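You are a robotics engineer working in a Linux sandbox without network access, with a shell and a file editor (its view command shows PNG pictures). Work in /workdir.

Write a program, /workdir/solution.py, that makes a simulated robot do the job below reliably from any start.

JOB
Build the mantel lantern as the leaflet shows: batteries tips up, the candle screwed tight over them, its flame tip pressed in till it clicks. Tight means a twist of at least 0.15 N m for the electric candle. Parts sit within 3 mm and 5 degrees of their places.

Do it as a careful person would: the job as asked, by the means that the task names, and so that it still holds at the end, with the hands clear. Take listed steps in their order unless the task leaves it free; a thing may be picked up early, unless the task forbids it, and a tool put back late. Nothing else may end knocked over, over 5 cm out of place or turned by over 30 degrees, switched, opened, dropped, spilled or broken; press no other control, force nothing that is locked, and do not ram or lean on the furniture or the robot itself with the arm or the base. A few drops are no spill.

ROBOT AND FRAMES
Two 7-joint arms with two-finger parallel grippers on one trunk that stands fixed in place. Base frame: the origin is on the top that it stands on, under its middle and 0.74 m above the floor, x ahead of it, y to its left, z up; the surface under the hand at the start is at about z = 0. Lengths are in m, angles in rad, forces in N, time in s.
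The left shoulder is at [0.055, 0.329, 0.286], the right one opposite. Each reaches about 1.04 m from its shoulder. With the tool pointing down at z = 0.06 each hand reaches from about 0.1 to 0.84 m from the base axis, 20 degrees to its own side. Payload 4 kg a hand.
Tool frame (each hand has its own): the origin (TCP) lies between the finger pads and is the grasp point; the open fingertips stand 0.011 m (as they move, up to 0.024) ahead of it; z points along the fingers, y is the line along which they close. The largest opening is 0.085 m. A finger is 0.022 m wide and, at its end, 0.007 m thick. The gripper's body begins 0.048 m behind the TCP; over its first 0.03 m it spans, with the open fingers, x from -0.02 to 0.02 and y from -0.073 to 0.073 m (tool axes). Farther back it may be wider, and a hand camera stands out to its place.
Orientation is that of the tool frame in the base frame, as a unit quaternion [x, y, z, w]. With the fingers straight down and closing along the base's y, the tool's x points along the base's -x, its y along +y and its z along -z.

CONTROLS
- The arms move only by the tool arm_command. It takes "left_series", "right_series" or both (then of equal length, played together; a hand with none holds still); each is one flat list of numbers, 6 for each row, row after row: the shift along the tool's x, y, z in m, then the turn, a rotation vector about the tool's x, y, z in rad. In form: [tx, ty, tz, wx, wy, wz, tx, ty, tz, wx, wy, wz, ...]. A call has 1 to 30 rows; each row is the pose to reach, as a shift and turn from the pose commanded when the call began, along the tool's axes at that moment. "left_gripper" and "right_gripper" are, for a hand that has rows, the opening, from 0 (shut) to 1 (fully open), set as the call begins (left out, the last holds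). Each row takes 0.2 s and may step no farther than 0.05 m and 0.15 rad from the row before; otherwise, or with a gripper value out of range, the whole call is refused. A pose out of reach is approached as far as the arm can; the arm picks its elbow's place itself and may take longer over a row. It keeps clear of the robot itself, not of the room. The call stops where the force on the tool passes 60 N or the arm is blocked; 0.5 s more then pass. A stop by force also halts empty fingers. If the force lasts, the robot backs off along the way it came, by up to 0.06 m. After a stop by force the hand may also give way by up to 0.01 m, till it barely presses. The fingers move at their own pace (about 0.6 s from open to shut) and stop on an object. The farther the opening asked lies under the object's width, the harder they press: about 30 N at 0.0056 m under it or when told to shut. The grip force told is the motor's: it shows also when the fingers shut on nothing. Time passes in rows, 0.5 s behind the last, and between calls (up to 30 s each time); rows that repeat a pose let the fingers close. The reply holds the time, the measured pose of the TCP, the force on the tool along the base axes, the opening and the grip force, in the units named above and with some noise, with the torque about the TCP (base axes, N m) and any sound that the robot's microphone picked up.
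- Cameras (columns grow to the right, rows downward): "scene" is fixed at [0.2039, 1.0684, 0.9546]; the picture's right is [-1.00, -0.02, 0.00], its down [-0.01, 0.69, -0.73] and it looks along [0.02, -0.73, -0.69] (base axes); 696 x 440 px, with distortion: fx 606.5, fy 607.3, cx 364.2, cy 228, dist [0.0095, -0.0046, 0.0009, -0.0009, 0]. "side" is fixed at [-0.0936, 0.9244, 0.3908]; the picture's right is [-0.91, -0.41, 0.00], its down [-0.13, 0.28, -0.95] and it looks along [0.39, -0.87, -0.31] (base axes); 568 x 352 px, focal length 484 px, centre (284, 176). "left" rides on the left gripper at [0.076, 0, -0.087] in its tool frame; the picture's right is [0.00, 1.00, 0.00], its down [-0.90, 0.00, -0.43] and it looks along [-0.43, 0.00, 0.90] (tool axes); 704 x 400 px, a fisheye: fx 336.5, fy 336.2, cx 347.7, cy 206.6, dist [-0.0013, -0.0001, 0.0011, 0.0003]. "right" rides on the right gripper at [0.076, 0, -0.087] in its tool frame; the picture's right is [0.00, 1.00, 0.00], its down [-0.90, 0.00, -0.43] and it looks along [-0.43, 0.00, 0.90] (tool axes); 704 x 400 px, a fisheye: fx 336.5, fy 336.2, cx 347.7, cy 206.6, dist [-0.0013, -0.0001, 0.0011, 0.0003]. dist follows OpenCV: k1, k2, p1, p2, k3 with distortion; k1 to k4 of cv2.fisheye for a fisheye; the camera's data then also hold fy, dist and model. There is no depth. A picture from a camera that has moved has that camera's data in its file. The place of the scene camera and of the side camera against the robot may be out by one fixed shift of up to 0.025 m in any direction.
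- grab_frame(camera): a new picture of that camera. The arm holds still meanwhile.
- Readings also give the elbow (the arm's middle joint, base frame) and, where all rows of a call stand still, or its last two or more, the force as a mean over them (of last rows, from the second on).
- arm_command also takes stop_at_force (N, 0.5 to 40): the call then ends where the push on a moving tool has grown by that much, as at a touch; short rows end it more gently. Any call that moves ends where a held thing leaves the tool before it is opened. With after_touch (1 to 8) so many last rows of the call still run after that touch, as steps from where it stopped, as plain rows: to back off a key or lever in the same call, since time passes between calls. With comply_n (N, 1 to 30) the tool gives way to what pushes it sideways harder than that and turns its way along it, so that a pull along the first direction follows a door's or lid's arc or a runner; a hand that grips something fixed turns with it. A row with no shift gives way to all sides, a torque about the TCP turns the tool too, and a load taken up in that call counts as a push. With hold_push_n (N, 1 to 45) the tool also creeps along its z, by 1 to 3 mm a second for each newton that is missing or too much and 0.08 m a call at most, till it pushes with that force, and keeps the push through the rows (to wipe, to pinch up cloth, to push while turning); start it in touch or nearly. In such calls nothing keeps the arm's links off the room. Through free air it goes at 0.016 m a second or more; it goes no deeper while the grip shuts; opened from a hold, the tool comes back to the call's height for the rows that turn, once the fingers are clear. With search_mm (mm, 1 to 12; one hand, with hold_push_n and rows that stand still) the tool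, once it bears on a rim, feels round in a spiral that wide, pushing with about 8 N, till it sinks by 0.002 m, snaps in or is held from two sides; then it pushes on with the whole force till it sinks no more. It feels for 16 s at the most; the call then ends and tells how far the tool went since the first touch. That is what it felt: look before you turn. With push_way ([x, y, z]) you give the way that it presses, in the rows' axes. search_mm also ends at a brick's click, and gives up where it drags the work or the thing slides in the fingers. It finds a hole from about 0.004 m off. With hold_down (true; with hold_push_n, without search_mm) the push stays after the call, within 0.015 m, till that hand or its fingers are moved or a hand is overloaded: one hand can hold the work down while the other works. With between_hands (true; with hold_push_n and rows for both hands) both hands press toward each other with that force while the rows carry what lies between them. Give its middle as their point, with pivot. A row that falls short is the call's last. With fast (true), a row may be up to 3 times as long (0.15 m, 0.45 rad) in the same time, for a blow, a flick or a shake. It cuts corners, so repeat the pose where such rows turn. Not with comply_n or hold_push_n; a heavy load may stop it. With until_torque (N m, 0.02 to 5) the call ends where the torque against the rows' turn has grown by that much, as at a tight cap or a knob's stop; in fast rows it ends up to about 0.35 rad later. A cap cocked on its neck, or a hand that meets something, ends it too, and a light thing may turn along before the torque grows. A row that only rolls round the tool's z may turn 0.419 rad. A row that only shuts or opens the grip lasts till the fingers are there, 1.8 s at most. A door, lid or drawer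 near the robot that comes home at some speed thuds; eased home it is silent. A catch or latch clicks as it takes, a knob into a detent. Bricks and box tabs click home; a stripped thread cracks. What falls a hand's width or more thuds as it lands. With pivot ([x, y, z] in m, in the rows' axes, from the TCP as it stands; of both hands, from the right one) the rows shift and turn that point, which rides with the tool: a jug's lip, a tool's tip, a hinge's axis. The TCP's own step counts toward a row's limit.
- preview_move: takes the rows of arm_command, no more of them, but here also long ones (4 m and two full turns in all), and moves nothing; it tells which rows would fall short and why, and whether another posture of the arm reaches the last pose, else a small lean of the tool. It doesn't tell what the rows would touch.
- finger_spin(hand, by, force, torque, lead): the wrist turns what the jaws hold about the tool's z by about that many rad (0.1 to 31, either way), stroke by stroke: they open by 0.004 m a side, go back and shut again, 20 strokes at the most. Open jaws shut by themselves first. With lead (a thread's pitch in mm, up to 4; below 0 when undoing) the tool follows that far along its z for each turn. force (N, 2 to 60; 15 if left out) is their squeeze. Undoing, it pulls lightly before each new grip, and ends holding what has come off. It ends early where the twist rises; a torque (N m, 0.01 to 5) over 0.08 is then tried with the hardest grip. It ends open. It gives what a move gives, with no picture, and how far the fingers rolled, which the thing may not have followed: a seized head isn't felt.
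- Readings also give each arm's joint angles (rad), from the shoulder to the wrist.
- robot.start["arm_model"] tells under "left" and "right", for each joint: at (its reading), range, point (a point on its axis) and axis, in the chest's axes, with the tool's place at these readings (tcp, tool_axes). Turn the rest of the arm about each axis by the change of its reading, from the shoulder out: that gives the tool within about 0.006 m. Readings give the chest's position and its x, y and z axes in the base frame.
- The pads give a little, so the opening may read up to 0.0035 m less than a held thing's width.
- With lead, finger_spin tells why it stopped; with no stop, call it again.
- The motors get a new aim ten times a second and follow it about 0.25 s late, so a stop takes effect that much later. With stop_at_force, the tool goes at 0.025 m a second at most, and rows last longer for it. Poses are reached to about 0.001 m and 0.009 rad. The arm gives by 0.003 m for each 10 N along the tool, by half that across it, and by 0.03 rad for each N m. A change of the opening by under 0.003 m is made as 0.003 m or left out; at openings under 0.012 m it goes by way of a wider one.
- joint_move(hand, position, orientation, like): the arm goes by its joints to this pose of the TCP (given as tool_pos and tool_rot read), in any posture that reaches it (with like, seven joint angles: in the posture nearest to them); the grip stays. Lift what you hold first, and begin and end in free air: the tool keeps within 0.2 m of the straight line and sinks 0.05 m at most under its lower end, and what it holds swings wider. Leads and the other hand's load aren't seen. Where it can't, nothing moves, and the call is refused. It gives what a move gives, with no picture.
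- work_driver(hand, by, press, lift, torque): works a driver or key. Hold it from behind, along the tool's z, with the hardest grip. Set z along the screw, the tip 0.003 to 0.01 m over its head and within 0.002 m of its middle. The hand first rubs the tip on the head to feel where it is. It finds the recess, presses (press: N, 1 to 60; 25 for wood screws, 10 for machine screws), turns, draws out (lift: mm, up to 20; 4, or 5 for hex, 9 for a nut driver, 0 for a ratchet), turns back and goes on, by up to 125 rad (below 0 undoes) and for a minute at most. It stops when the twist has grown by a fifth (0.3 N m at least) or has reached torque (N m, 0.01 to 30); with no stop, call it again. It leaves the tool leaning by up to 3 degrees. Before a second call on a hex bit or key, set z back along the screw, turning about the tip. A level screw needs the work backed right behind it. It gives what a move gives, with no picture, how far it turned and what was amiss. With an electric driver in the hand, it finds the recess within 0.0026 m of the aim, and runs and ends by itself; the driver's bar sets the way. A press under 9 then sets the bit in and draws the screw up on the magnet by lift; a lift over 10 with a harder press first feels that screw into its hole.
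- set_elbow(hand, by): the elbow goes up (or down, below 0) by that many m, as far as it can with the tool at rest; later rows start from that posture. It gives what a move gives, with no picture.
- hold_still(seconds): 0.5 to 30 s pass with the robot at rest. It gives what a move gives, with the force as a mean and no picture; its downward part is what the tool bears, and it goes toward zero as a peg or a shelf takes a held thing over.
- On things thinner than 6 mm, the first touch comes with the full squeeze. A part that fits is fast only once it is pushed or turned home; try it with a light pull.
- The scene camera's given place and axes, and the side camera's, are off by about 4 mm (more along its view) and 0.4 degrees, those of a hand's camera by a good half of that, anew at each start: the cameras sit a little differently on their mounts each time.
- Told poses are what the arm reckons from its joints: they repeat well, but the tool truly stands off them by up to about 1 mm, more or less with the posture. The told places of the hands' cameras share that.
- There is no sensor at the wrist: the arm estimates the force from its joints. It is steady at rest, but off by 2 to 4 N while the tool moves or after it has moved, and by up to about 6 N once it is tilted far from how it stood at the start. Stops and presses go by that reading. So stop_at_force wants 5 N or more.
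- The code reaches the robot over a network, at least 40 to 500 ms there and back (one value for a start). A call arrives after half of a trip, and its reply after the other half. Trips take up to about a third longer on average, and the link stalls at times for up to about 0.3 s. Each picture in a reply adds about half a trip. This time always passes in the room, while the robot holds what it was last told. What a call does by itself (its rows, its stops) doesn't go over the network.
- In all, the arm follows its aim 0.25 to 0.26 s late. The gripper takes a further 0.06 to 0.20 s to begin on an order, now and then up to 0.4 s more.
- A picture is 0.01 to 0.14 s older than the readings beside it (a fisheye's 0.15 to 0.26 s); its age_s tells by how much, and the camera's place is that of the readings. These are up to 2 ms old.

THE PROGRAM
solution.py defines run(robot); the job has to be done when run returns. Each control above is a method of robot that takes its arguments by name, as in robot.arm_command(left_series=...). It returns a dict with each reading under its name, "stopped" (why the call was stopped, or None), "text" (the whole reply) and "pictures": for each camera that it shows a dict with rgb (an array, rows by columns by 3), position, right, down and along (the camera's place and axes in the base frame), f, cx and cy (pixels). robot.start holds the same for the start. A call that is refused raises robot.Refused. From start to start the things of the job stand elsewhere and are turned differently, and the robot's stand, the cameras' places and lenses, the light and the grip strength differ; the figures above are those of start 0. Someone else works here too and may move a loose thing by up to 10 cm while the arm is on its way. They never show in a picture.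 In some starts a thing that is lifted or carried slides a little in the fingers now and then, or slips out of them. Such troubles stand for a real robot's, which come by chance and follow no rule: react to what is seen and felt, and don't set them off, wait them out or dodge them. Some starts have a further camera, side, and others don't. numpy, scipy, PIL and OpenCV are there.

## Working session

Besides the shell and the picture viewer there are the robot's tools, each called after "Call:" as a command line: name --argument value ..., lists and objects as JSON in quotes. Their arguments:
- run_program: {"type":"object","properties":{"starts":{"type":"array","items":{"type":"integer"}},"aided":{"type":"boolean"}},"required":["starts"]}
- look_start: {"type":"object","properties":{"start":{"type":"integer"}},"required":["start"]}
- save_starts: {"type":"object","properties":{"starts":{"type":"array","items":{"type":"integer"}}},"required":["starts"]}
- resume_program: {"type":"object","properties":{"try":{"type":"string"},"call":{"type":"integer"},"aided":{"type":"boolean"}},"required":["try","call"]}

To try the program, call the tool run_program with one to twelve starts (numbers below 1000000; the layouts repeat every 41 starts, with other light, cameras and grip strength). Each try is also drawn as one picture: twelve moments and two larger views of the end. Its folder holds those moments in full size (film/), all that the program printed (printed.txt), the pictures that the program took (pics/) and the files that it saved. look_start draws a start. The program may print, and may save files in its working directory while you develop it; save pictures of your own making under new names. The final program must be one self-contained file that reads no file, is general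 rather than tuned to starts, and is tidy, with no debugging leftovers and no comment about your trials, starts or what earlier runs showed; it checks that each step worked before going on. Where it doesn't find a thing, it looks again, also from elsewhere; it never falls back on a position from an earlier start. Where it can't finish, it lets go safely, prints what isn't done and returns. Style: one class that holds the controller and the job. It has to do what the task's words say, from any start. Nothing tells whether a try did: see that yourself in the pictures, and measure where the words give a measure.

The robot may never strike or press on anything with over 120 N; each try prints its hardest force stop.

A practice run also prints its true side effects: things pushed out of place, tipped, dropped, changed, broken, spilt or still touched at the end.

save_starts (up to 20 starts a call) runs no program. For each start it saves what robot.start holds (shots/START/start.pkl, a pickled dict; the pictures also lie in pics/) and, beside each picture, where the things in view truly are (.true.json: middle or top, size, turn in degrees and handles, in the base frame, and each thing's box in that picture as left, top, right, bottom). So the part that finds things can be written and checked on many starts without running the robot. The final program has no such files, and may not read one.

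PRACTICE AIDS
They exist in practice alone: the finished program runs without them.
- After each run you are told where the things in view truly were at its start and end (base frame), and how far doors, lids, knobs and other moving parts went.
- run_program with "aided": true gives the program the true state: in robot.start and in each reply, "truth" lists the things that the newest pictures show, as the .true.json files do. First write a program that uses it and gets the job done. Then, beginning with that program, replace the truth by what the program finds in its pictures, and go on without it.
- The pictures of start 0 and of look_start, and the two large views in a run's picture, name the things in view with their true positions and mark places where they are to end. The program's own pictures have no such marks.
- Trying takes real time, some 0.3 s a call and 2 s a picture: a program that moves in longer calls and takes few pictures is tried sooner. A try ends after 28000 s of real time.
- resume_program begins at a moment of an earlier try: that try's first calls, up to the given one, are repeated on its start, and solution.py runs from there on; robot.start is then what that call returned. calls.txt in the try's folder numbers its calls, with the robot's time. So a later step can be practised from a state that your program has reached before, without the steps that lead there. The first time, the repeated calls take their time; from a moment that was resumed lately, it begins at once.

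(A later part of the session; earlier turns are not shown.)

```bash
cd /workdir && cat src/40_planning.py
```

```text
    # ------------------------------------------------------------------ planning

    def routes(self, hand, places, axes, opening, load=None, ignore=(), loaded=1):
        """Rates rows of tool poses that are to be passed in straight moves; gives costs and postures.

        The load counts at the first few poses only, since it is meant to touch things at the later ones."""
        number, first = self.postures_for(hand, places[:, 0], axes[:, 0], 4)
        crossing = ramp(places[number, 0, 1] * (1 if hand == "right" else -1), 0.1, 0.4)
        chain, cost = [first], 0.03 * np.abs(first - self.joints(hand)).sum(1) + 2 * crossing
        least, strain = np.ones(len(first)), np.zeros(len(first))
        for k in range(places.shape[1]):
            if not len(number):
                break
            good = np.ones(len(number), bool)
            if k:
                postures, good = self.inverse(hand, places[number, k], axes[number, k], chain[-1], 10, False)
                good &= np.abs(postures - chain[-1])[:, :6].max(1) < 1.0
                chain.append(postures)
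            least = np.minimum(least, self.clearance(hand, chain[-1], opening, load if k < loaded else None, ignore, True))
            strain = np.maximum(strain, self.strain(hand, chain[-1]))
            good &= least > 0.0015
            number, cost, least, strain = number[good], cost[good], least[good], strain[good]
            chain = [postures[good] for postures in chain]
        costs, postures = np.full(len(places), np.inf), np.zeros((len(places), places.shape[1], 7))
        cost = cost + strain + 3 * ramp(least, 0.02, 0) ** 3 + 0.3 * ramp(least, 0.05, 0)
        for k in np.argsort(-cost):
            costs[number[k]], postures[number[k]] = cost[k], [link[k] for link in chain]
        return costs, postures

    def grips_of(self, name, axis):
        """The grips to try on a resting part, each with a cost: its base and axis in the tool frame."""
        (width, height, past, best), lying = GRIP[kind_of(name)], abs(axis[2]) < 0.7
        if lying:
            leans = (35, 45, 55, 65, 75, 85, 105, 120, 135) if width > 0.03 else (74, 80, 86, 94, 103, 110)
        else:
            leans = (-15, 0, 15, 30, 45, 60, 75)[:6 if name == "roof" else 7] if axis[2] > 0 else (105, 112)
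        for lean in np.radians(leans):
            depth = min(past, (width / 2 - 0.0012 - 0.011 * abs(math.cos(lean))) / math.sin(lean)) if lying else past
            own_axis = np.array([math.sin(lean), 0, -math.cos(lean)])
            yield 1.5 * abs(lean - best), (name, (self.finger_reach(width) - depth) * UP - height * own_axis, own_axis)

    def makeshift_grips(self, name, axis):
        """Grips that serve only to move a thin part that lies: with the pads' corners, or end to end."""
        width, length = GRIP[kind_of(name)][0], LENGTH[kind_of(name)]
        if width > 0.03 or abs(axis[2]) > 0.7:
            return
        for lean in np.radians((45, 60, 120, 135)):
            sin, cos = math.sin(lean), math.cos(lean)
            middle = [math.copysign(0.011, cos), 0, self.finger_reach(width)] - 0.4 * width * np.array([cos, 0, sin])
            yield 2, (name, middle - length / 2 * np.array([sin, 0, -cos]), np.array([sin, 0, -cos]))
        pinches = (0, 0.006), (-0.005, 0.006), (0.005, 0.006), (-0.007, 0.004), (0.007, 0.004)
        for sign, (aside, past) in itertools.product((-1, 1), pinches):
            own_base = np.array([aside, -sign * length / 2, self.finger_reach(length) - past])
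            yield 2 + 100 * abs(aside), (name, own_base, np.array([0.0, sign, 0]))

    @staticmethod
    def tool_poses(load, base, axis, side):
        """Tool places and axes that put a held part at a pose, with the hand to the given side of it."""
        def frame(along, aside):
            aside = unit(aside - (aside * along).sum(-1, keepdims=True) * along)
            return np.stack(np.broadcast_arrays(aside, np.cross(along, aside), along), -1)

        _, own_base, own_axis = load
        own_side = UP if abs(own_axis[1]) > 0.7 else np.cross(own_axis, [0, 1.0, 0])
        axes = frame(axis, side) @ frame(own_axis, own_side).T
        return base - axes @ own_base, axes

    @staticmethod
    def sides_of(name, axis):
        """The ways round a resting part from which it can be taken."""
        if abs(axis[2]) > 0.7:
            return level(np.radians(np.arange(0, 360, 12)))
        rolls = np.radians([0, -9, 9, -18, 18, -26, 26] if GRIP[kind_of(name)][0] > 0.03 else [0, -30, 30, -45, 45])
        return np.outer(np.sin(rolls), across(axis)[0]) - np.outer(np.cos(rolls), UP)

    def on_lantern(self, place):
        return np.ndim(place) == 1 and np.linalg.norm((place - self.parts["foot"][0])[:2]) < 0.03

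    def lift_from(self, name, base, axes):
        """The first move with a part that has been taken: off the lantern it has to go straight up."""
        if self.on_lantern(base):
            return (SEAT[kind_of(name)][0] - base[2]) * UP
        return 0.02 * (UP - axes[..., 2])

    @staticmethod
    def lookout(axes):
        """How far above its way to a part a hand stays while it looks, if its camera is on its lower side."""
        return np.clip(-0.11 * axes[..., 2, :1], 0, 0.08) * UP

    def pick_options(self, hand, load, base, axis, sides):
        """Ways to take a resting part, or to put it down, with this grip: costs and postures."""
        place, axes = self.tool_poses(load, base, axis, sides)
        places = np.stack([place - 0.06 * axes[:, :, 2] + self.lookout(axes), place - 0.03 * axes[:, :, 2], place,
                           place + self.lift_from(load[0], base, axes)], 1)
        return self.routes(hand, places, np.repeat(axes[:, None], 4, 1), width_of(load) + PLAY, ignore=[load[0]])

    def seat_of(self, name):
        """Where a part's lower end belongs."""
        place = self.parts[BELOW[kind_of(name)]][0] * [1, 1, 0] + SEAT[kind_of(name)][2] * UP
        if kind_of(name) == "battery":
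            place += BORE_OFFSET * level(self.bore_angle + math.pi * (name == "battery 2"))
        return place

    def seat_options(self, hand, load, short=0.0):
        """Ways to bring a held part to its seat, or that much short of it: costs, postures and sides."""
        name = load[0]
        over, _, seat = SEAT[kind_of(name)]
        sides = level(np.radians(np.arange(0, 360, 8)))
        place, axes = self.tool_poses(load, self.seat_of(name) + short * UP, UP, sides)
        hover = place + (over - seat - short) * UP
        places = np.stack([hover + 0.02 * UP, hover, place, place + 0.05 * unit(UP - 2 * axes[:, :, 2])], 1)
        opening = GRIP[kind_of(name)][0] + 0.005
        costs, postures = self.routes(hand, places, np.repeat(axes[:, None], 4, 1), opening, load, [name])
        return costs, postures, sides

    def best_seating(self, hand, load):
        """The best way to seat a held part: cost, postures, side, and how far short of the seat it is let go."""
        for short in {"battery": (0.0, 0.006, 0.02), "flame": (0.004, 0.006)}.get(kind_of(load[0]), (0.0,)):
            costs, postures, sides = self.seat_options(hand, load, short)
            if np.isfinite(costs).any():
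                break
        best = costs.argmin()
        return costs[best] + 100 * short, postures[best], sides[best], short

    def plan_pick(self, name, rate_goal, makeshift=False):
        """The best way to take a part for a goal: the hand, the grip, the side and the postures; or None."""
        (base, axis), plans = self.parts[name], []
        sides, grips = self.sides_of(name, axis), list(self.grips_of(name, axis))
        if makeshift:
            grips += self.makeshift_grips(name, axis)
        for hand, (cost, load) in itertools.product(HANDS, grips):
            costs, postures = self.pick_options(hand, load, base, axis, sides)
            costs += (abs(axis[2]) < 0.7) * 4 * (1 + sides[:, 2]) + self.random.random(len(costs)) * self.restless
            best = costs.argmin()
            if np.isfinite(costs[best]):
                plans.append((cost + costs[best] + rate_goal(hand, load)[0], hand, load, sides[best], postures[best]))
        plan = min(plans, key=lambda item: item[0], default=[np.inf])
        self.note("plan", name, plan[0], *([plan[1], plan[2][2], plan[3]] if len(plan) > 1 else []))
        return plan[1:] if np.isfinite(plan[0]) else None

    def free_spots(self, name, lying):
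        """Poses on the bare table for a part, rated by how well it can be seated from there: costs, bases, axes, sides."""
        places = np.array([(x, y, 0.01) for x in np.arange(0.15, 0.66, 0.04) for y in np.arange(-0.4, 0.41, 0.04)])
        room = self.gaps(places, 0, [name])
        costs = 3 * ramp(room, 0.13, 0.05) + np.linalg.norm(places - self.parts["foot"][0], axis=1)
        chosen = np.argsort(costs)[:40].repeat(8)
        ways, places = np.tile(level(np.arange(8) * math.pi / 4), (40, 1)), places[chosen] * [1, 1, 0]
        if lying:
            kind = kind_of(name)
            bases, axes, sides = places + SECTION[kind][0][:, 0].max() * UP - LENGTH[kind] / 2 * ways, ways, 0 * ways - UP
        else:
            bases, axes, sides = places, 0 * ways + UP, ways
        onward = np.full(len(chosen), 10.0)
        for hand in HANDS if lying else ():
            seatings = [(cost + self.best_seating(hand, load)[0], load) for cost, load in self.grips_of(name, axes[0])]
            cost, load = min(seatings, key=lambda item: item[0])
            onward = np.minimum(onward, cost + self.pick_options(hand, load, bases, axes, sides)[0])
        best = np.argsort(costs[chosen] + onward)[:120]
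        return (costs[chosen] + onward)[best], bases[best], axes[best], sides[best]

    def best_spot(self, hand, load, spots):
        """The best way to put a held part down on one of the spots: cost, postures, base, axis and side."""
        costs, postures = self.pick_options(hand, load, *spots[1:])
        best = (costs + spots[0]).argmin()
        return (costs + spots[0])[best], postures[best], *(values[best] for values in spots[1:])

    def gap_between(self, hand, postures, others):
        """How far each of the other arm's postures keeps from this arm on its way through its own."""
        centres, radii = self.body_balls(hand, self.sampled([self.joints(hand), *postures], 0.3), FULL_OPEN)
        own, sizes = self.body_balls(other_than(hand), others, self.opening(other_than(hand)))
        return np.min([self.ball_gaps(own, sizes, row, radii).min(1) for row in centres], axis=0)

    def make_room(self, hand, postures):
        """Parks the other arm clear of these postures of this one, unless it already is."""
        other = other_than(hand)
        now = self.joints(other)
        parks = np.array([now] + [[turn, lift, 0, bend, 0, min(math.pi - lift - bend, 1.7), np.clip(now[6], -2, 2)]
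                                  for turn in np.arange(-1.5, 1.6, 0.25) for lift in (-0.4, -0.1, 0.2) for bend in (1.3, 1.6, 1.9)])
        height = self.forward(self.arms[other], parks)[0][:, 2]
        cost = (4 * ramp(self.gap_between(hand, postures, parks), 0.13, -0.1) + ramp(height, 0.3, 0.1)
                + 0.08 * np.abs(parks - now).sum(1))
        cost[1:] += 0.15 + np.where(self.clearance(other, parks[1:], self.opening(other)) > 0.025, 0, np.inf)
        for k in np.argsort(cost)[:8]:
            if k == 0 or self.travel(other, parks[k]):
                break

    def watch_poses(self, focus):
        """Tool places and axes from which a hand's camera has a point in the upper middle or at a side of its picture."""
        angle, rise, far = (a.ravel() for a in np.meshgrid(np.radians(np.arange(0, 360, 15)), (0.4, 0.62, 0.85), (0.23, 0.3, 0.4)))
        toward = -np.cos(rise)[:, None] * level(angle) - np.sin(rise)[:, None] * UP
        down = unit(toward * toward[:, 2:] - UP)
        axes = []
        for ray in unit([(-0.25, 0, 1), (-0.2, 0.75, 1), (-0.2, -0.75, 1)]):
            own = unit(UP - ray * ray[2]) * (1 if ray[1] else -1)
            axes.append(np.stack([toward, down, np.cross(toward, down)], -1) @ np.array([ray, own, np.cross(ray, own)]))
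        axes = np.concatenate(axes)
        return np.tile(focus - far[:, None] * toward, (3, 1)) - axes @ CAMERA_AT, axes

    def hindrance(self, places, axes, targets, hand, posture):
        """How badly a camera at each tool pose sees the points: cut off, hidden, or in front of the leaflet."""
        eyes = places + axes @ CAMERA_AT
        rays = targets - eyes[:, None]
        local = unit(rays) @ axes @ CAMERA_AXES
        right, down = (unit(local[..., :2]) * np.arccos(local[..., 2:])).transpose(2, 0, 1)
        cut = (down < -0.52) | (np.hypot(right, down) > 0.97) | (down > 0.05 + 0.5 * ramp(np.abs(right), 0.15, 0.9))
        before, behind = (eyes[:, None, None] + rays[:, :, None] * np.linspace(*span, 12)[:, None] for span in ((0, 0.85), (1, 2.5)))
        centres, radii = self.body_balls(hand, posture[None], self.opening(hand))
        free = np.minimum(self.gaps(before, 0, ["foot", *self.seated]), self.ball_gaps(before, 0, centres[0], radii)).min(2)
        normals, offsets = self.room.get("leaflet", (UP[None], -1))
        return (cut + ramp(free, 0.02, -0.005) + 0.15 * ((behind @ normals.T - offsets).max(-1) < 0).any(2)).mean(1)

    def post_watcher(self, hand, postures, height, anew=False):
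        """Places the other hand so that it sees the lantern, up to a height; tells whether it got there.

        It looks along the line on which this hand closes or, placed anew, square to its present view."""
        other, foot = other_than(hand), self.parts["foot"][0] * [1, 1, 0]
        wished = self.forward(self.arms[hand], postures[1:2])[1][0, :, 1]
        if anew:
            wished = unit(np.cross(self.pose(other)[0] + self.pose(other)[1] @ CAMERA_AT - foot, UP))
        if self.opening(other) > 0.03:
            self.move(other, opening=0)
        places, axes = self.watch_poses(foot + 0.5 * height * UP)
        costs, posts = self.routes(other, places[:, None], axes[:, None], 0)
        places, axes, costs, posts = (a[np.isfinite(costs)] for a in (places, axes, costs, posts[:, 0]))
        way, gap = places + axes @ CAMERA_AT - foot, self.gap_between(hand, postures, posts)
        hindrance = self.hindrance(places, axes, foot + np.linspace(0, height, 5)[:, None] * UP, hand, postures[1])
        costs += (8 * hindrance + (6 if anew else 2.5) * (1 - (unit(way * [1, 1, 0]) @ wished) ** 2) + 4 * np.linalg.norm(way, axis=1)
                  + unit(way)[:, 2] + 4 * ramp(gap, 0.12, 0) ** 2 + 20 * (gap < 0.04) + self.random.random(len(costs)) * self.restless)
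        for k in np.argsort(costs)[:10]:
            if self.travel(other, posts[k]):
                self.note("watcher", other, way[k], costs[k], gap[k], unit(way[k] * [1, 1, 0]) @ wished, hindrance[k])
                return True
        return False

    def go_along(self, hand, postures, watched=0.0):
        """Takes the arm to the first of a route's postures; the other one makes room, then watches up to a height."""
        self.make_room(hand, postures)
        if not self.travel(hand, postures[0]):
            raise Setback(f"there is no clear path for the {hand} arm")
        if watched and not self.post_watcher(hand, postures, watched):
            raise Setback(f"the {other_than(hand)} hand cannot get a view of the lantern")

    def go_to_best(self, hand, places, axes, extra=0.0, ignore=(), watched=0.0):
        """Takes the empty hand to the start of the best of these routes; gives that route's places and axes."""
        costs, postures = self.routes(hand, places, axes, self.opening(hand), ignore=ignore)
        costs = costs + extra + self.random.random(len(costs)) * self.restless
        if not np.isfinite(costs).any():
            raise Setback(f"the {hand} hand cannot get where it is needed")
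        self.go_along(hand, postures[costs.argmin()], watched)
        return places[costs.argmin()], axes[costs.argmin()]

    def go_with_either(self, places, axes, opening, extra=0.0, ignore=(), watched=0.0):
        """The same with the hand that suits better, opened so far; gives that hand too."""
        hand = min(HANDS, key=lambda hand: (self.routes(hand, places, axes, opening, ignore=ignore)[0] + extra).min()
                   + self.random.random() * self.restless)
        self.move(hand, opening=opening)
        return hand, *self.go_to_best(hand, places, axes, extra, ignore, watched)
```

```bash
cd /workdir && cat src/50_looking.py
```

```text
    # ------------------------------------------------------------------ looking round

    def look_round(self, hand, place):
        """Three views from above a place, each to another side."""
        outward = math.atan2(*(place - self.arms[hand]["point"][1])[1::-1])
        sides = level(outward + np.array([[-2.1, 0, 2.1], [2.1, 0, -2.1]]))
        places, axes = self.go_to_best(hand, np.tile(place, (2, 3, 1)), hand_axes(UP, sides, np.zeros((2, 3))))
        views = []
        for turn in axes:
            self.move(hand, place, turn, opening=0)
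            views.append(self.look(hand))
        return views

    def survey(self):
        """The first look at the whole table: the room, then the parts."""
        views = [self.read_picture(hand, self.state["pictures"][hand]) for hand in HANDS if hand in self.state["pictures"]]
        stations = {hand: np.array([0.4, 0.2 * sign, 0.37]) for hand, sign in zip(HANDS, (1, -1))}
        for hand in HANDS:
            self.move(hand, np.r_[self.pose(hand)[0][:2], 0.37])
        for hand in sorted(HANDS, key=lambda hand: np.linalg.norm(self.pose(hand)[0] - stations[other_than(hand)])):
            views += self.look_round(hand, stations[hand])
        self.room = {"behind": self.convex([level(0.0)], [-0.24])}       # the arms stay out of what was not looked at
        back = self.find_leaflet(views)
        for view in views * ("leaflet" in self.room):
            self.cover_leaflet(view)
        self.find_boards(views, back)
        self.missing = dict.fromkeys(["foot"] + STEPS)
        self.find_all(views)

    def find_all(self, views):
        """Enters the block and the loose parts that these views of the table show."""
        self.find_block(views, TABLE_MIDDLE, TABLE_SPAN)
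        held = [load[0] for load in self.held.values() if load]
        for name in ["foot"] + STEPS[::-1]:
            if name in self.missing and name not in held:
                self.enter(name, self.locate(name, views, TABLE_MIDDLE, TABLE_SPAN, 0.004))

    def notice_gone(self, view):
        """A loose part is missing if a view shows the bare table right through its place."""
        for name, (base, axis) in list(self.parts.items()):
            points = base + np.array([[0.3], [0.6], [0.9]]) * LENGTH[kind_of(name)] * axis
            index, shown = self.pixels(view, points, "plain")
            near = np.linalg.norm(view["eye"] - base) < 0.3 + 6 * GRIP.get(kind_of(name), [0.04])[0]
            loose = name not in self.seated and (name != "foot" or not self.seated)
            if loose and near and shown.all() and view["colours"][index][:, WOOD].min() > 0.7:
                around = [self.pixels(view, points + 0.006 * way)[0] for way in (*view["axes"].T[:2], *-view["axes"].T[:2])]
                if min(view["colours"][index][:, FREE].min() for index in around) > 0.7:
                    self.note("gone", name)
                    self.missing[name] = base

    def enter(self, name, pose):
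        """Notes a part's pose, or that it is missing; what is built in goes with the foot."""
        if pose is None:
            self.missing.setdefault(name, self.parts.get(name, [None])[0])
            return
        if name == "foot":
            shift = (pose[0] - self.parts.get(name, pose)[0]) * [1, 1, 0]
            for other in self.seated:
                self.parts[other] = self.parts[other][0] + shift, self.parts[other][1]
            if np.linalg.norm(shift) > 0.007:
                self.bores_known = False
        self.missing.pop(name, None)
        self.parts[name] = pose

    def search(self, name):
        """Looks for a part from more and more places till it is found; one lost over the lantern may be in its seat."""
        stations = [(0.4, 0.2), (0.4, -0.2), (0.6, 0.1), (0.6, -0.15), (0.28, 0.05), (0.3, -0.05), (0.42, 0.4), (0.42, -0.4)]
        last, views = self.missing[name], []
        if last is not None:
            stations.insert(0, np.clip(last[:2] + 0.13 * unit(TABLE_MIDDLE - last[:2]), (0.3, -0.35), (0.6, 0.35)))
        for x, y in stations:
            hand = HANDS[int(y < 0)]
            try:
                place = np.array([x, y, 0.35]) + self.random.normal(0, 0.01, 3)
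                views = views[-6:] + self.look_round(other_than(hand) if self.held[hand] else hand, place)
            except Setback:
                continue
            self.find_all(views)
            if name in self.missing and name != "foot" and self.on_lantern(last):
                last, self.parts[name] = None, (self.seat_of(name), UP)
                with contextlib.suppress(Setback):
                    self.recheck(name)
            if name not in self.missing:
                return
        raise Setback(f"the {name} is nowhere to be seen")

    def confirm(self, name, views):
        """A part's exact pose in close views; a part that has gone from its place is a setback."""
        before = self.parts[name]
        fitted = self.refit(name, before, views, 0.004)
        middle = middle_of(name, before)
        pose = fitted[0] if fitted else self.locate(name, views, middle, 0.13, 0.002)
        self.enter(name, pose)
        if pose is None or np.linalg.norm(middle_of(name, pose) - middle) > 0.012 or pose[1] @ before[1] < 0.96:
            raise Setback(f"the {name} is not where it was")
        return pose

    def find_bores(self, views):
        """The angle from the holder's middle to the first battery's bore, by the dark discs of the empty ones."""
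        angles, spokes = np.radians(np.arange(-5, 365, 0.5)), level(np.arange(24) * math.pi / 12)
        base, score = self.parts["foot"][0] + BORE_TOP * UP, np.zeros(len(angles))
        for view, sign in itertools.product(views, (-1,) if "battery 1" in self.seated else (-1, 1)):
            middles = base + sign * BORE_OFFSET * level(angles)[:, None]
            inner, outer = (self.sample(view["light"], self.project(view, middles + (BORE_RADIUS + k) * spokes))
                            for k in (-0.001, 0.001))
            score += np.clip(outer - inner, -0.2, 0.8).sum(1)
        return angles[np.convolve(score, np.hanning(9), "same").argmax()]

    def calibrate(self, hand):
        """Finds how the hand's camera sits, from views of the foot with the hand rolled to several sides."""
        leans, angles = (a.ravel() for a in np.meshgrid([0, 0.35, 0.7], np.radians(np.arange(0, 360, 20))))
        stops = ((0.24, 0), (0.11, 0), (0.11, 1), (0.11, 2), (0.24, 2))
        first = hand_axes(UP, level(angles), leans)
        places = np.stack([self.parts["foot"][0] + 0.02 * UP - far * first[:, :, 2] for far, _ in stops], 1)
        axes = np.stack([first @ turned(roll * math.pi / 2 * UP) for _, roll in stops], 1)
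        self.move(hand, opening=0.06)
        views = []
        for place, turn in zip(*self.go_to_best(hand, places, axes, 2 * leans)):
            self.reach(hand, place, turn, within=0.01)
            views.append(self.look(hand))
            if len(views) == 1:
                self.confirm("foot", views)
        pose = self.fit([self.resting("foot", self.parts["foot"], 0.005)], views, ["foot"], calibrate=True)[0][0]
        strengths = [self.strength(view, *(a[None] for a in self.contour(view, "foot", *pose))).mean() for view in views]
        self.note("calibrated", hand, self.mount[hand], pose, np.array(strengths))
        if min(strengths) < 0.45:
            self.mount[hand] = np.zeros(6)
            raise Setback("the views of the foot do not agree")
        self.calibrated.add(hand)
        self.enter("foot", pose)
        self.bore_angle, self.bores_known = self.find_bores(views), True
        self.note("bores", math.degrees(self.bore_angle))
        if "battery 1" in self.seated:
            self.parts["battery 1"] = self.seat_of("battery 1"), UP

    def in_fingers(self, hand, shift, turn, slide=0.0):
        """What to fit for a held part: it may have slid along the pads and turned between them, but hardly across them."""
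        (name, base, axis), (place, axes) = self.held[hand], self.pose(hand)
        pose = place + axes @ (base * [1, 0, 1]) + slide, axes @ unit(axis * [1, 0, 1])
        lever, tipping = middle_of(name, pose) - place - 0.015 * axes[:, 2], np.cross(axes[:, 1], pose[1])
        return name, pose, np.array([np.r_[shift * axes[:, 0], 0, 0, 0], np.r_[shift * axes[:, 2], 0, 0, 0],
                                     turn * np.r_[np.cross(axes[:, 1], lever), axes[:, 1]], np.r_[0.0004 * axes[:, 1], 0, 0, 0],
                                     (0.02 if name == "flame" else 0.003) * np.r_[np.cross(tipping, lever), tipping]])

    def look_jointly(self, hand, name, twice=False):
        """A part of the lantern through the other hand's camera, if asked from two sides, and through this one's.

        The other hand's views are shifted to agree on that part's place."""
        other = other_than(hand)
        views = [self.look(other)]
        if twice and self.post_watcher(hand, np.array([self.joints(hand)] * 2), self.pose(hand)[0][2], anew=True):
            views.append(self.look(other))
        views.append(self.look(hand))
        places = []
        for view in views:
            pose, strength = self.fit([self.resting(name, self.parts[name], 0.003)], [view], [name])[0]
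            shown = strength > 0.52 and len(self.contour(view, name, *pose)[0]) > 35
            places.append(pose[0] if shown else np.full(3, np.nan))
            self.note("register", name, view["hand"], pose[0] - self.parts[name][0], strength, len(self.contour(view, name, *pose)[0]))
        if any(np.linalg.norm(place - places[-1]) < 0.008 for place in places[:-1]):
            self.enter(name, (places[-1], UP))
        else:
            self.confirm("foot", views)
        for view, place in zip(views[:-1], places):
            if np.linalg.norm(self.parts[name][0] - place) < 0.008:
                view["eye"] += self.parts[name][0] - place
        return views

    def measure(self, hand, twice=False):
        """Fits the held part and what it goes onto in the same views; gives the place of its seat."""
        name = self.held[hand][0]
        below = BELOW[kind_of(name)]
        views, (place, axes) = self.look_jointly(hand, below, twice), self.pose(hand)
        target, before = self.resting(below, self.parts[below], 0.001), self.things()[name]
        fits = [self.fit([target, self.in_fingers(hand, 0.001, 0.02)], views),
                self.fit([target, self.in_fingers(hand, 0.005, 0.1)], views, [name])]
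        if max(fit[1][1] for fit in fits) < 0.58:
            _, pose, modes = self.in_fingers(hand, 0.012, 0)
            slide = self.scan(name, pose, views, modes[:2], 2000) @ modes[:2, :3]
            fits.append(self.fit([target, self.in_fingers(hand, 0.003, 0.1, slide)], views, [name]))
        (under, _), ((base, axis), _) = fits[np.argmax([fit[1][1] - 0.025 * k for k, fit in enumerate(fits)])]
        self.note("measure", name, (base - before[0]) @ axes, axis @ axes, *(fit[1][1] for fit in fits), under[0], fits[0][0][1])
        if name == "candle" and self.candle_reversed(views, base, axis):
            base, axis = end_for_end(name, (base, axis))
        self.held[hand] = name, (base - place) @ axes, axis @ axes
        self.enter(below, under)
        if np.linalg.norm(base - before[0]) > 0.008 or axis @ before[1] < 0.99:
            raise Setback(f"the {name} does not sit in the fingers as it did")
        return self.seat_of(name)

    def inspect(self, hand, name, least=0.4):
        """Measures a part that should stand upright in its seat, with edges at least this strong; gives its height."""
        def stands(pose):
            return np.linalg.norm((middle_of(name, pose) - self.seat_of(name))[:2]) < 0.0035 and pose[1][2] > 0.995

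        below = BELOW[kind_of(name)]
        views = self.look_jointly(hand, below)
        assumed = np.r_[self.seat_of(name)[:2], self.parts[name][0][2]], UP
        target, modes = self.resting(below, self.parts[below], 0.001), np.diag([0.001, 0.001, 0.002, 0.01, 0.01, 0])[:5]
        near = self.fit([target, (name, assumed, modes)], views)
        far = self.fit([target, (name, assumed, 3 * modes)], views, [name])
        credible = stands(far[1][0]) or near[1][1] < 0.56 and kind_of(name) != "battery"       # not the battery beside it
        (under, _), (pose, strength) = far if credible and far[1][1] > near[1][1] + 0.03 else near
        self.enter(below, under)
        self.note("inspect", name, pose[0] - self.seat_of(name), pose[1], near[1][1], far[1][1])
        self.enter(name, pose if strength > least else None)
        if strength <= least or not stands(pose):
            self.seated = [other for other in self.seated if other != name]
            raise Setback(f"the {name} does not stand in its seat")
        self.parts[name] = np.r_[middle_of(name, pose)[:2], assumed[0][2]], UP
        return pose[0][2]
```

```bash
cd /workdir && cat src/30_fitting.py
```

```text
    # ------------------------------------------------------------------ fitting parts to edges

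    def things(self):
        """Every part's pose, the held ones too."""
        poses = dict(self.parts)
        for hand, load in self.held.items():
            if load:
                place, axes = self.pose(hand)
                poses[load[0]] = place + axes @ load[1], axes @ load[2]
        return poses

    def contour(self, view, name, base, axis):
        """Points and tangents of the edges that a part shows in a view."""
        corners, edges = SECTION[kind_of(name)]
        eye, spokes = self.camera(view)[0], np.array(across(axis))
        ring = level(np.arange(40) * math.pi / 20)[:, :2] @ spokes
        points = [base + radius * ring + height * axis for radius, height in corners[list(edges)]]
        tangents = [np.cross(axis, ring)] * len(edges)
        out, over = spokes @ (eye - base), axis @ (eye - base)
        for (r0, z0), (r1, z1) in zip(corners, corners[1:]):
            grazing = (r0 + (over - z0) * (r1 - r0) / (z1 - z0)) / np.linalg.norm(out) if z1 - z0 > 0.002 else 1
            for sign in (-1, 1) if abs(grazing) < 0.98 else ():
                spoke = level(math.atan2(out[1], out[0]) + sign * math.acos(grazing))[:2] @ spokes
                ends = base + r0 * spoke + z0 * axis, base + r1 * spoke + z1 * axis
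                points.append(np.linspace(*ends, 5 + int(350 * (z1 - z0)))[1:-1])
                tangents.append(np.tile(unit(ends[1] - ends[0]), (len(points[-1]), 1)))
        points, tangents = np.vstack(points), np.vstack(tangents)
        shown = self.unhidden(view, name, base, axis, points)
        return points[shown], tangents[shown]

    def unhidden(self, view, name, base, axis, points):
        """Which of a part's points neither it, another part nor the robot hides."""
        steps = np.r_[np.geomspace(0.001, 0.02, 14), np.arange(0.024, 0.16, 0.004)]
        rays = points[:, None] + unit(self.camera(view)[0] - points)[:, None] * steps[:, None]
        height = (rays - base) @ axis
        radius = np.linalg.norm(rays - base - height[..., None] * axis, axis=2) + 0.0002
        corners, inside = SECTION[kind_of(name)][0], np.zeros(height.shape, bool)
        for (r0, z0), (r1, z1) in zip(corners, np.roll(corners, -1, 0)):
            if z0 != z1:
                inside ^= ((z0 > height) != (z1 > height)) & (radius < r0 + (height - z0) * (r1 - r0) / (z1 - z0))
        for other, pose in self.things().items():
            if other != name and (kind_of(other) != "foot" or name != "chimney"):
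                for solid in SOLID[kind_of(other)]:
                    inside[:, 5:] |= self.cylinder_distance(rays[:, 5:], *pose, *solid) < 0.0005
        return ~inside.any(1) & self.pixels(view, points)[1]

    def normals(self, view, points, tangents, mount=None):
        """Where edge points lie in a picture, and the ways square to the edge there."""
        spots = self.project(view, points, mount)
        return spots, unit(self.project(view, points + 1e-4 * tangents, mount) - spots)[..., ::-1] * [1, -1]

    @staticmethod
    def sample(image, spots):
        return cv2.remap(image, spots.astype(np.float32), None, cv2.INTER_CUBIC, borderMode=cv2.BORDER_REPLICATE)

    def strength(self, view, points, tangents, width=1.0):
        """From 0 to 1, how strong an edge the picture has at each of these points (rows of them)."""
        spots, normals = self.normals(view, points, tangents)
        ahead, behind = (np.sqrt(255 * np.abs(self.sample(view["image"], spots + k * normals))) for k in (width, -width))
        step = np.linalg.norm(ahead - behind, axis=-1)
        return step / (step + 14 * width ** 0.5)

    def nearest_edges(self, view, spots, normals, reach):
        """How far along each normal the strongest edge within reach lies, and its weight."""
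        steps = np.arange(-reach - 1, reach + 1.01, 0.5)
        line = spots[:, None] + normals[:, None] * steps[:, None]
        colours = sum(self.sample(view["image"], line + k * (normals[:, ::-1] * [1, -1])[:, None]) for k in (-1, 0, 1)) / 3
        colours *= 8 / np.sqrt(np.abs(colours).mean((1, 2), keepdims=True) + 4)
        slope = np.linalg.norm(colours[:, 2:] - colours[:, :-2], axis=-1)
        top = slope[:, 1:-1].argmax(1) + 1
        before, peak, after = (slope[np.arange(len(slope)), top + k] for k in (-1, 0, 1))
        weight = ramp(peak, 2, 25) * (peak >= np.maximum(before, after))
        return steps[top + 1] + 0.25 * (before - after) / np.minimum(before - 2 * peak + after, -1e-6) * (weight > 0), weight

    @staticmethod
    def displaced(name, pose, twist):
        """A part's pose after a shift and a turn about its middle."""
        half = LENGTH[kind_of(name)] / 2
        axis = turned(twist[3:]) @ pose[1]
        return pose[0] + half * (pose[1] - axis) + twist[:3], axis

    def scan(self, name, pose, views, modes, tries=700):
        """The amounts of the modes (rows of shift and turn) that lay a part's contour best on edges, roughly."""
        best, middle = np.zeros(len(modes)), middle_of(name, pose)
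        for spread, width in ((1.0, 2.5), (0.5, 2.0), (0.2, 1.5)):
            amounts = best + spread * self.random.normal(size=(tries, len(modes))) * self.random.random((tries, 1)) ** 0.3 * 1.4
            amounts[0] = best
            twists, now = amounts @ modes, best @ modes
            turns = (Rotation.from_rotvec(twists[:, 3:]) * Rotation.from_rotvec(-now[3:])).as_matrix().transpose(0, 2, 1)
            strengths = [np.zeros((tries, 1))]
            for view in views:
                points, tangents = self.contour(view, name, *self.displaced(name, pose, now))
                if len(points):
                    moved = (points - middle - now[:3]) @ turns + (middle + twists[:, :3])[:, None]
                    strengths.append(self.strength(view, moved, tangents @ turns, width) * self.pixels(view, moved)[1])
            best = amounts[(np.hstack(strengths).mean(1) - 0.004 * (amounts ** 2).sum(1)).argmax()]
        return best

    def fit(self, items, views, scan=(), calibrate=False):
        """Fits parts (name, pose, modes) to the views' edges, and if asked their camera's mount too.

        Each view may be off by a shift of its own.  Gives each part's pose and the strength of its edges."""
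        hand, ends = views[0]["hand"], np.cumsum([0] + [len(modes) for _, _, modes in items] + [6] + [3] * len(views))
        shares = [slice(*pair) for pair in zip(ends, ends[1:])]
        of_parts, of_mount, of_views = shares[:len(items)], shares[len(items)], shares[len(items) + 1:]
        mount, mount_spread = self.mount[hand].copy(), calibrate * np.array([0.003] * 3 + [0.005] * 3)
        view_spread = [0.0001 if calibrate else 0.001 if view["hand"] in self.calibrated else 0.003 for view in views]
        view_spread = np.array(view_spread) * (len(views) > 1)
        amounts = np.zeros(ends[-1])
        for (name, pose, modes), own in zip(items, of_parts):
            if name in scan:
                amounts[own] = self.scan(name, pose, views, modes)
        for reach in (6, 4, 3, 2, 1.5, 1.5, 1)[0 if calibrate else 2:]:
            rows, misses, weights = [np.zeros((0, len(amounts)))], [[]], [[]]
            strengths = [[np.zeros(1)] for _ in items]
            for (i, (name, pose, modes)), (k, view) in itertools.product(enumerate(items), enumerate(views)):
                base, axis = self.displaced(name, pose, amounts[of_parts[i]] @ modes)
                points, tangents = self.contour(view, name, base + view_spread[k] * amounts[of_views[k]], axis)
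                if len(points) < 8:
                    continue
                spots, normals = self.normals(view, points, tangents)
                gain = 1e4 * np.stack([((self.project(view, points + 1e-4 * way) - spots) * normals).sum(1)
                                       for way in np.eye(3)], 1)
                eye, axes = self.camera(view)
                row = np.zeros((len(points), len(amounts)))
                row[:, of_parts[i]] = np.hstack([gain, np.cross(points - middle_of(name, (base, axis)), gain)]) @ modes.T
                row[:, of_mount] = -np.hstack([gain @ axes, np.cross(points - eye, gain) @ axes]) * mount_spread
                row[:, of_views[k]] = gain * view_spread[k]
                miss, weight = self.nearest_edges(view, spots, normals, reach)
                rows, misses, weights = rows + [row], misses + [miss], weights + [weight]
                strengths[i].append(self.strength(view, points[None], tangents[None])[0])
            rows, misses, weights = np.vstack(rows), np.concatenate(misses), np.concatenate(weights)
            change = np.zeros(len(amounts))
            for _ in range(6):
                weighted = rows.T * (2 * weights / (1 + ((misses - rows @ change) / max(0.4, reach / 3)) ** 2))
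                change = np.linalg.solve(weighted @ rows + np.eye(len(amounts)), weighted @ misses - amounts)
            amounts += change
            self.mount[hand] = mount + mount_spread * amounts[of_mount]
        return [(self.displaced(name, pose, amounts[own] @ modes), np.concatenate(strength).mean())
                for (name, pose, modes), own, strength in zip(items, of_parts, strengths)]

    def resting(self, name, pose, shift):
        """What to fit for a part that stands or lies: it keeps about the height that the table or the lantern gives it."""
        kind, (base, axis) = kind_of(name), pose
        lying = abs(axis[2]) < 0.7
        height = SECTION[kind][0][:, 0].max() if lying else LENGTH[kind] * (axis[2] < 0)
        modes = np.diag([shift, shift, 0.0004 if kind == "foot" else 0.0001, 0, 0, 0.15])[[0, 1, 2, 5][:3 + lying]]
        return name, (pose if base[2] > height + 0.01 else (np.r_[base[:2], height], axis)), modes

    def best_views(self, views, name, pose):
        """Of each hand, the two nearest views that show most of a part."""
        points = pose[0] + np.linspace(0, LENGTH[kind_of(name)], 5)[:, None] * pose[1]
        rated = sorted((np.linalg.norm(view["eye"] - points[2]) + 2 * (1 - self.pixels(view, points)[1].mean()), k)
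                       for k, view in enumerate(views))
        ranked = [views[k] for rating, k in rated if rating < 1.7]
        return [view for k, view in enumerate(ranked) if sum(nearer["hand"] == view["hand"] for nearer in ranked[:k]) < 2]

    def candle_reversed(self, views, base, axis):
        """Whether the views show the candle's open end where its top, with the dark socket, is thought to be."""
        ring, vote = level(np.arange(12) * math.pi / 6)[:, :2] @ np.array(across(axis)), 0.0
        for view, (end, sign) in itertools.product(views, ((base, -1), (base + LENGTH["candle"] * axis, 1))):
            way = self.camera(view)[0] - end
            facing = sign * unit(way) @ axis
            if facing > 0.2 and self.pixels(view, end + 0.012 * ring)[1].all():
                socket, face, rim = (self.sample(view["light"], self.project(view, end + radius * ring)[None])[0]
                                     for radius in (0.0025, 0.0115, 0.0207))
                closed = np.percentile(face, 20) - socket.min() + np.median(face) - np.median(rim) + 0.1
                vote += sign * np.clip(closed, -0.5, 0.5) * facing / (way @ way)
        return vote < 0

    def refit(self, name, pose, views, shift, may_turn=True):
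        """A resting part's pose fitted near an assumed one, and how sure that is; None if it is not there."""
        chosen = self.best_views(views, name, pose)
        if not chosen:
            return None
        pose, strength = self.fit([self.resting(name, pose, shift)], chosen, [name])[0]
        likeness = max(self.likeness(shown, name, pose) for shown in (views, chosen[:1]))
        self.note("refit", name, pose, strength, likeness)
        if may_turn and name not in self.seated and (self.candle_reversed(views, *pose) if name == "candle" else likeness < 0.5 and pose[1][2] < 0.7):
            other = self.refit(name, end_for_end(name, pose), views, 0.003, False)
            if name == "candle" or other and other[1] > 1.1 * strength * likeness:
                return other
        built_in = pose[0][2] > 0.015 and pose[1][2] > 0.7         # other parts then spoil its colours
        there = strength > 0.35 and likeness > 0.5 or strength > 0.5 and (likeness > 0.15 or built_in)
        return (pose, strength * likeness) if there else None

    def locate(self, name, views, centre, span, step):
        """The pose of a part within a square of the table, or None."""
        kind, results = kind_of(name), []
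        half = LENGTH[kind] / 2
        others = [middle_of(other, pose) for other, pose in self.parts.items()
                  if other != name and other not in self.missing and (kind != "foot" or other not in self.seated)]
        found = [(score, base, axis) for score, base, axis in self.candidates(views, kind, centre, span, step)
                 if all(np.linalg.norm((base + half * axis - middle)[:2]) > 0.013 for middle in others)]
        for score, base, axis in found[:4]:
            nearest = self.best_views(views, name, (base, axis))[:1]
            if score > max(0.4, 0.8 * found[0][0]) and nearest:
                if step > 0.002 and not axis[2] and kind in ("flame", "battery"):
                    finer = self.candidates(nearest, kind, base + half * axis, 0.012, 0.0015)
                    _, base, axis = next(item for item in finer if not item[2][2])
                fitted = self.refit(name, (base, axis), views, max(step, 0.003))
                if fitted:
                    results.append((score * fitted[1], fitted[0]))
        return max(results, key=lambda item: item[0])[1] if results else None
```

```bash
cd /workdir && ls runs/025_start28 | head -20; grep -n "lower candle" runs/025_start28/log.txt | head -12 | cut -c1-330; grep -n "lower battery 2" runs/025_start28/log.txt | head -8 | cut -c1-330
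```

```text
calls.txt
film
film.png
log.txt
pics
printed.txt
solution.py
view_001.pkl
view_002.pkl
view_003.pkl
view_004.pkl
view_005.pkl
view_006.pkl
view_007.pkl
view_008.pkl
view_009.pkl
view_010.pkl
view_011.pkl
view_012.pkl
view_013.pkl
205:[528] lower candle 0.0535 [ 0.2176 -0.345   0.0532] None [ 0.2  1.1 -0.8]
212:[535] lower candle 0.0425 [ 0.2179 -0.3455  0.0429] None [ 1.8  1.6 -0.8]
213:[537] lower candle 0.021 [ 0.2176 -0.3453  0.0386] stopped in row 4 (right hand): the force on the tool changed by as much as was asked; the commanded pose now lies on the row's line, as far along as the tool got [ 1.3 -0.2  0.3]
223:[553] lower candle 0.0425 [ 0.2184 -0.3451  0.0425] None [ 1.1 -0.4  0. ]
224:[555] lower candle 0.021 [ 0.2182 -0.3453  0.0385] stopped in row 5 (right hand): the force on the tool changed by as much as was asked; the commanded pose now lies on the row's line, as far along as the tool got [-0.2  0.9  0.3]
234:[573] lower candle 0.0425 [ 0.2175 -0.346   0.0427] None [0.7 2.6 0.4]
235:[574] lower candle 0.021 [ 0.2179 -0.3456  0.0386] stopped in row 5 (right hand): the force on the tool changed by as much as was asked; the commanded pose now lies on the row's line, as far along as the tool got [ 0.2  0.9 -0.7]
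245:[592] lower candle 0.0425 [ 0.2179 -0.3453  0.0426] None [ 1.7 -0.2  0.9]
246:[593] lower candle 0.021 [ 0.2179 -0.3452  0.0385] stopped in row 5 (right hand): the force on the tool changed by as much as was asked; the commanded pose now lies on the row's line, as far along as the tool got [ 1.5 -1.3 -0.5]
256:[611] lower candle 0.0425 [ 0.2171 -0.3457  0.0422] None [-1.1 -0.2 -1.1]
257:[612] lower candle 0.021 [ 0.2171 -0.3455  0.0386] stopped in row 5 (right hand): the force on the tool changed by as much as was asked; the commanded pose now lies on the row's line, as far along as the tool got [1.6 0.  0.4]
267:[630] lower candle 0.0425 [ 0.2183 -0.3458  0.043 ] None [0.2 0.3 0.1]
73:[225] lower battery 2 0.0535 [ 0.2194 -0.3528  0.053 ] None [-0.4 -1.5 -1.6]
84:[241] lower battery 2 0.0425 [ 0.219  -0.3532  0.0435] None [-2.7  0.1  0.9]
85:[242] lower battery 2 0.026 [ 0.2191 -0.3533  0.0433] stopped in row 3 (right hand): the force on the tool changed by as much as was asked; the commanded pose now lies on the row's line, as far along as the tool got [0.  0.3 0. ]
94:[258] lower battery 2 0.0425 [ 0.2207 -0.353   0.0431] None [-1.6  0.3  1.7]
95:[259] lower battery 2 0.026 [ 0.2207 -0.3532  0.043 ] stopped in row 3 (right hand): the force on the tool changed by as much as was asked; the commanded pose now lies on the row's line, as far along as the tool got [-1.3 -0.2  0.6]
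104:[277] lower battery 2 0.0425 [ 0.221  -0.3538  0.0432] None [-0.2 -0.9  2. ]
105:[278] lower battery 2 0.026 [ 0.221  -0.3538  0.0432] stopped in row 3 (right hand): the force on the tool changed by as much as was asked; the commanded pose now lies on the row's line, as far along as the tool got [-2.4  0.2  0.9]
114:[295] lower battery 2 0.0425 [ 0.2202 -0.353   0.0431] None [ 0.1 -1.  -0.4]
```

```bash
cd /workdir && grep -n "lower" runs/025_start28/log.txt | sed -e 's/the force on the tool changed/F/' | cut -c1-170 | tail -42
```

```text
405:[867] lower candle 0.021 [ 0.218  -0.3447  0.0385] stopped in row 6 (right hand): F by as much as was asked; the commanded pose now lies on the row's line, as far alo
414:[888] lower candle 0.0535 [ 0.2167 -0.347   0.0538] None [ 1.3 -0.2 -0.6]
421:[897] lower candle 0.0425 [ 0.2173 -0.3483  0.0499] stopped in row 8 (right hand): F by as much as was asked; the commanded pose now lies on the row's line, as far al
440:[921] lower candle 0.0425 [ 0.2189 -0.3465  0.0427] None [0.1 0.9 0.2]
441:[922] lower candle 0.021 [ 0.2187 -0.3461  0.0385] stopped in row 5 (right hand): F by as much as was asked; the commanded pose now lies on the row's line, as far alo
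451:[939] lower candle 0.0425 [ 0.2185 -0.3466  0.0432] None [ 0.4  1.2 -1.5]
452:[941] lower candle 0.021 [ 0.218  -0.3462  0.0381] stopped in row 5 (right hand): F by as much as was asked; the commanded pose now lies on the row's line, as far alo
462:[958] lower candle 0.0425 [ 0.2186 -0.3458  0.0423] None [-0.3  0.5 -0.3]
463:[960] lower candle 0.021 [ 0.2188 -0.3457  0.0383] stopped in row 5 (right hand): F by as much as was asked; the commanded pose now lies on the row's line, as far alo
473:[975] lower candle 0.0425 [ 0.2174 -0.3467  0.0429] None [-0.1  1.   0. ]
474:[977] lower candle 0.021 [ 0.2176 -0.3462  0.0384] stopped in row 5 (right hand): F by as much as was asked; the commanded pose now lies on the row's line, as far alo
484:[994] lower candle 0.0425 [ 0.2188 -0.3459  0.0426] None [ 0.7  0.1 -0.7]
485:[996] lower candle 0.021 [ 0.2182 -0.3455  0.0384] stopped in row 6 (right hand): F by as much as was asked; the commanded pose now lies on the row's line, as far alo
495:[1012] lower candle 0.0425 [ 0.218  -0.3455  0.0429] None [ 0.2  0.2 -0.8]
496:[1014] lower candle 0.021 [ 0.2176 -0.3442  0.0383] stopped in row 6 (right hand): F by as much as was asked; the commanded pose now lies on the row's line, as far al
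506:[1032] lower candle 0.0425 [ 0.2181 -0.3467  0.0429] None [ 1.   1.3 -0.3]
507:[1034] lower candle 0.021 [ 0.2174 -0.346   0.0384] stopped in row 6 (right hand): F by as much as was asked; the commanded pose now lies on the row's line, as far al
516:[1051] lower candle 0.0535 [ 0.2183 -0.3471  0.0534] None [ 1.   0.5 -0.5]
523:[1060] lower candle 0.0425 [ 0.2171 -0.3463  0.0429] None [ 1.4  3.3 -1.5]
524:[1062] lower candle 0.021 [ 0.2172 -0.3466  0.0388] stopped in row 4 (right hand): F by as much as was asked; the commanded pose now lies on the row's line, as far al
534:[1079] lower candle 0.0425 [ 0.2188 -0.3465  0.0424] None [ 1.3 -0.5 -1.5]
535:[1081] lower candle 0.021 [ 0.2187 -0.3462  0.0387] stopped in row 5 (right hand): F by as much as was asked; the commanded pose now lies on the row's line, as far al
545:[1098] lower candle 0.0425 [ 0.2187 -0.3464  0.0432] None [ 0.   1.8 -1.4]
546:[1100] lower candle 0.021 [ 0.2189 -0.3461  0.0382] stopped in row 5 (right hand): F by as much as was asked; the commanded pose now lies on the row's line, as far al
556:[1117] lower candle 0.0425 [ 0.2184 -0.3457  0.0424] None [ 0.2  1.2 -0.6]
557:[1119] lower candle 0.021 [ 0.218  -0.3453  0.0388] stopped in row 5 (right hand): F by as much as was asked; the commanded pose now lies on the row's line, as far al
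567:[1136] lower candle 0.0425 [ 0.2185 -0.3466  0.0429] None [ 2.3  0.8 -1.4]
568:[1138] lower candle 0.021 [ 0.2185 -0.3462  0.0383] stopped in row 6 (right hand): F by as much as was asked; the commanded pose now lies on the row's line, as far al
578:[1156] lower candle 0.0425 [ 0.2185 -0.3469  0.0429] None [ 1.3  1.  -0.9]
579:[1158] lower candle 0.021 [ 0.2182 -0.3467  0.038 ] stopped in row 6 (right hand): F by as much as was asked; the commanded pose now lies on the row's line, as far al
589:[1177] lower candle 0.0425 [ 0.2168 -0.3453  0.0484] stopped in row 10 (right hand): F by as much as was asked; the commanded pose now lies on the row's line, as far 
599:[1195] lower candle 0.0425 [ 0.2187 -0.3469  0.0424] None [ 1.7  0.7 -1. ]
600:[1197] lower candle 0.021 [ 0.2183 -0.3469  0.0232] None [ 2.5 -0.2  6.3]
631:[1356] lower flame 0.1 [ 0.2175 -0.347   0.1001] None [-2.6  1.9  0.8]
638:[1362] lower flame 0.089 [ 0.218  -0.3469  0.089 ] None [-1.9  1.6  1.4]
671:[1456] lower chimney 0.032 [ 0.2194 -0.3464  0.0319] None [ 0.  -0.5 -3. ]
677:[1466] lower chimney 0.021 [ 0.2192 -0.3472  0.0211] None [ 1.5 -2.1 -2.5]
678:[1467] lower chimney 0.017 [ 0.2195 -0.3471  0.0185] None [-0.2 -1.6  3.8]
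696:[1512] lower roof 0.159 [ 0.2191 -0.3478  0.1594] None [ 0.7 -1.6 -1.6]
703:[1521] lower roof 0.148 [ 0.2193 -0.3474  0.1479] None [-1.3 -0.8 -0.6]
704:[1522] lower roof 0.143 [ 0.2209 -0.3477  0.146 ] None [-0.4 -0.1  6.8]
705:[1524] lower roof 0.134 [ 0.2208 -0.3474  0.1459] stopped in row 6 (right hand): F by as much as was asked; the commanded pose now lies on the row's line, as far alon
```

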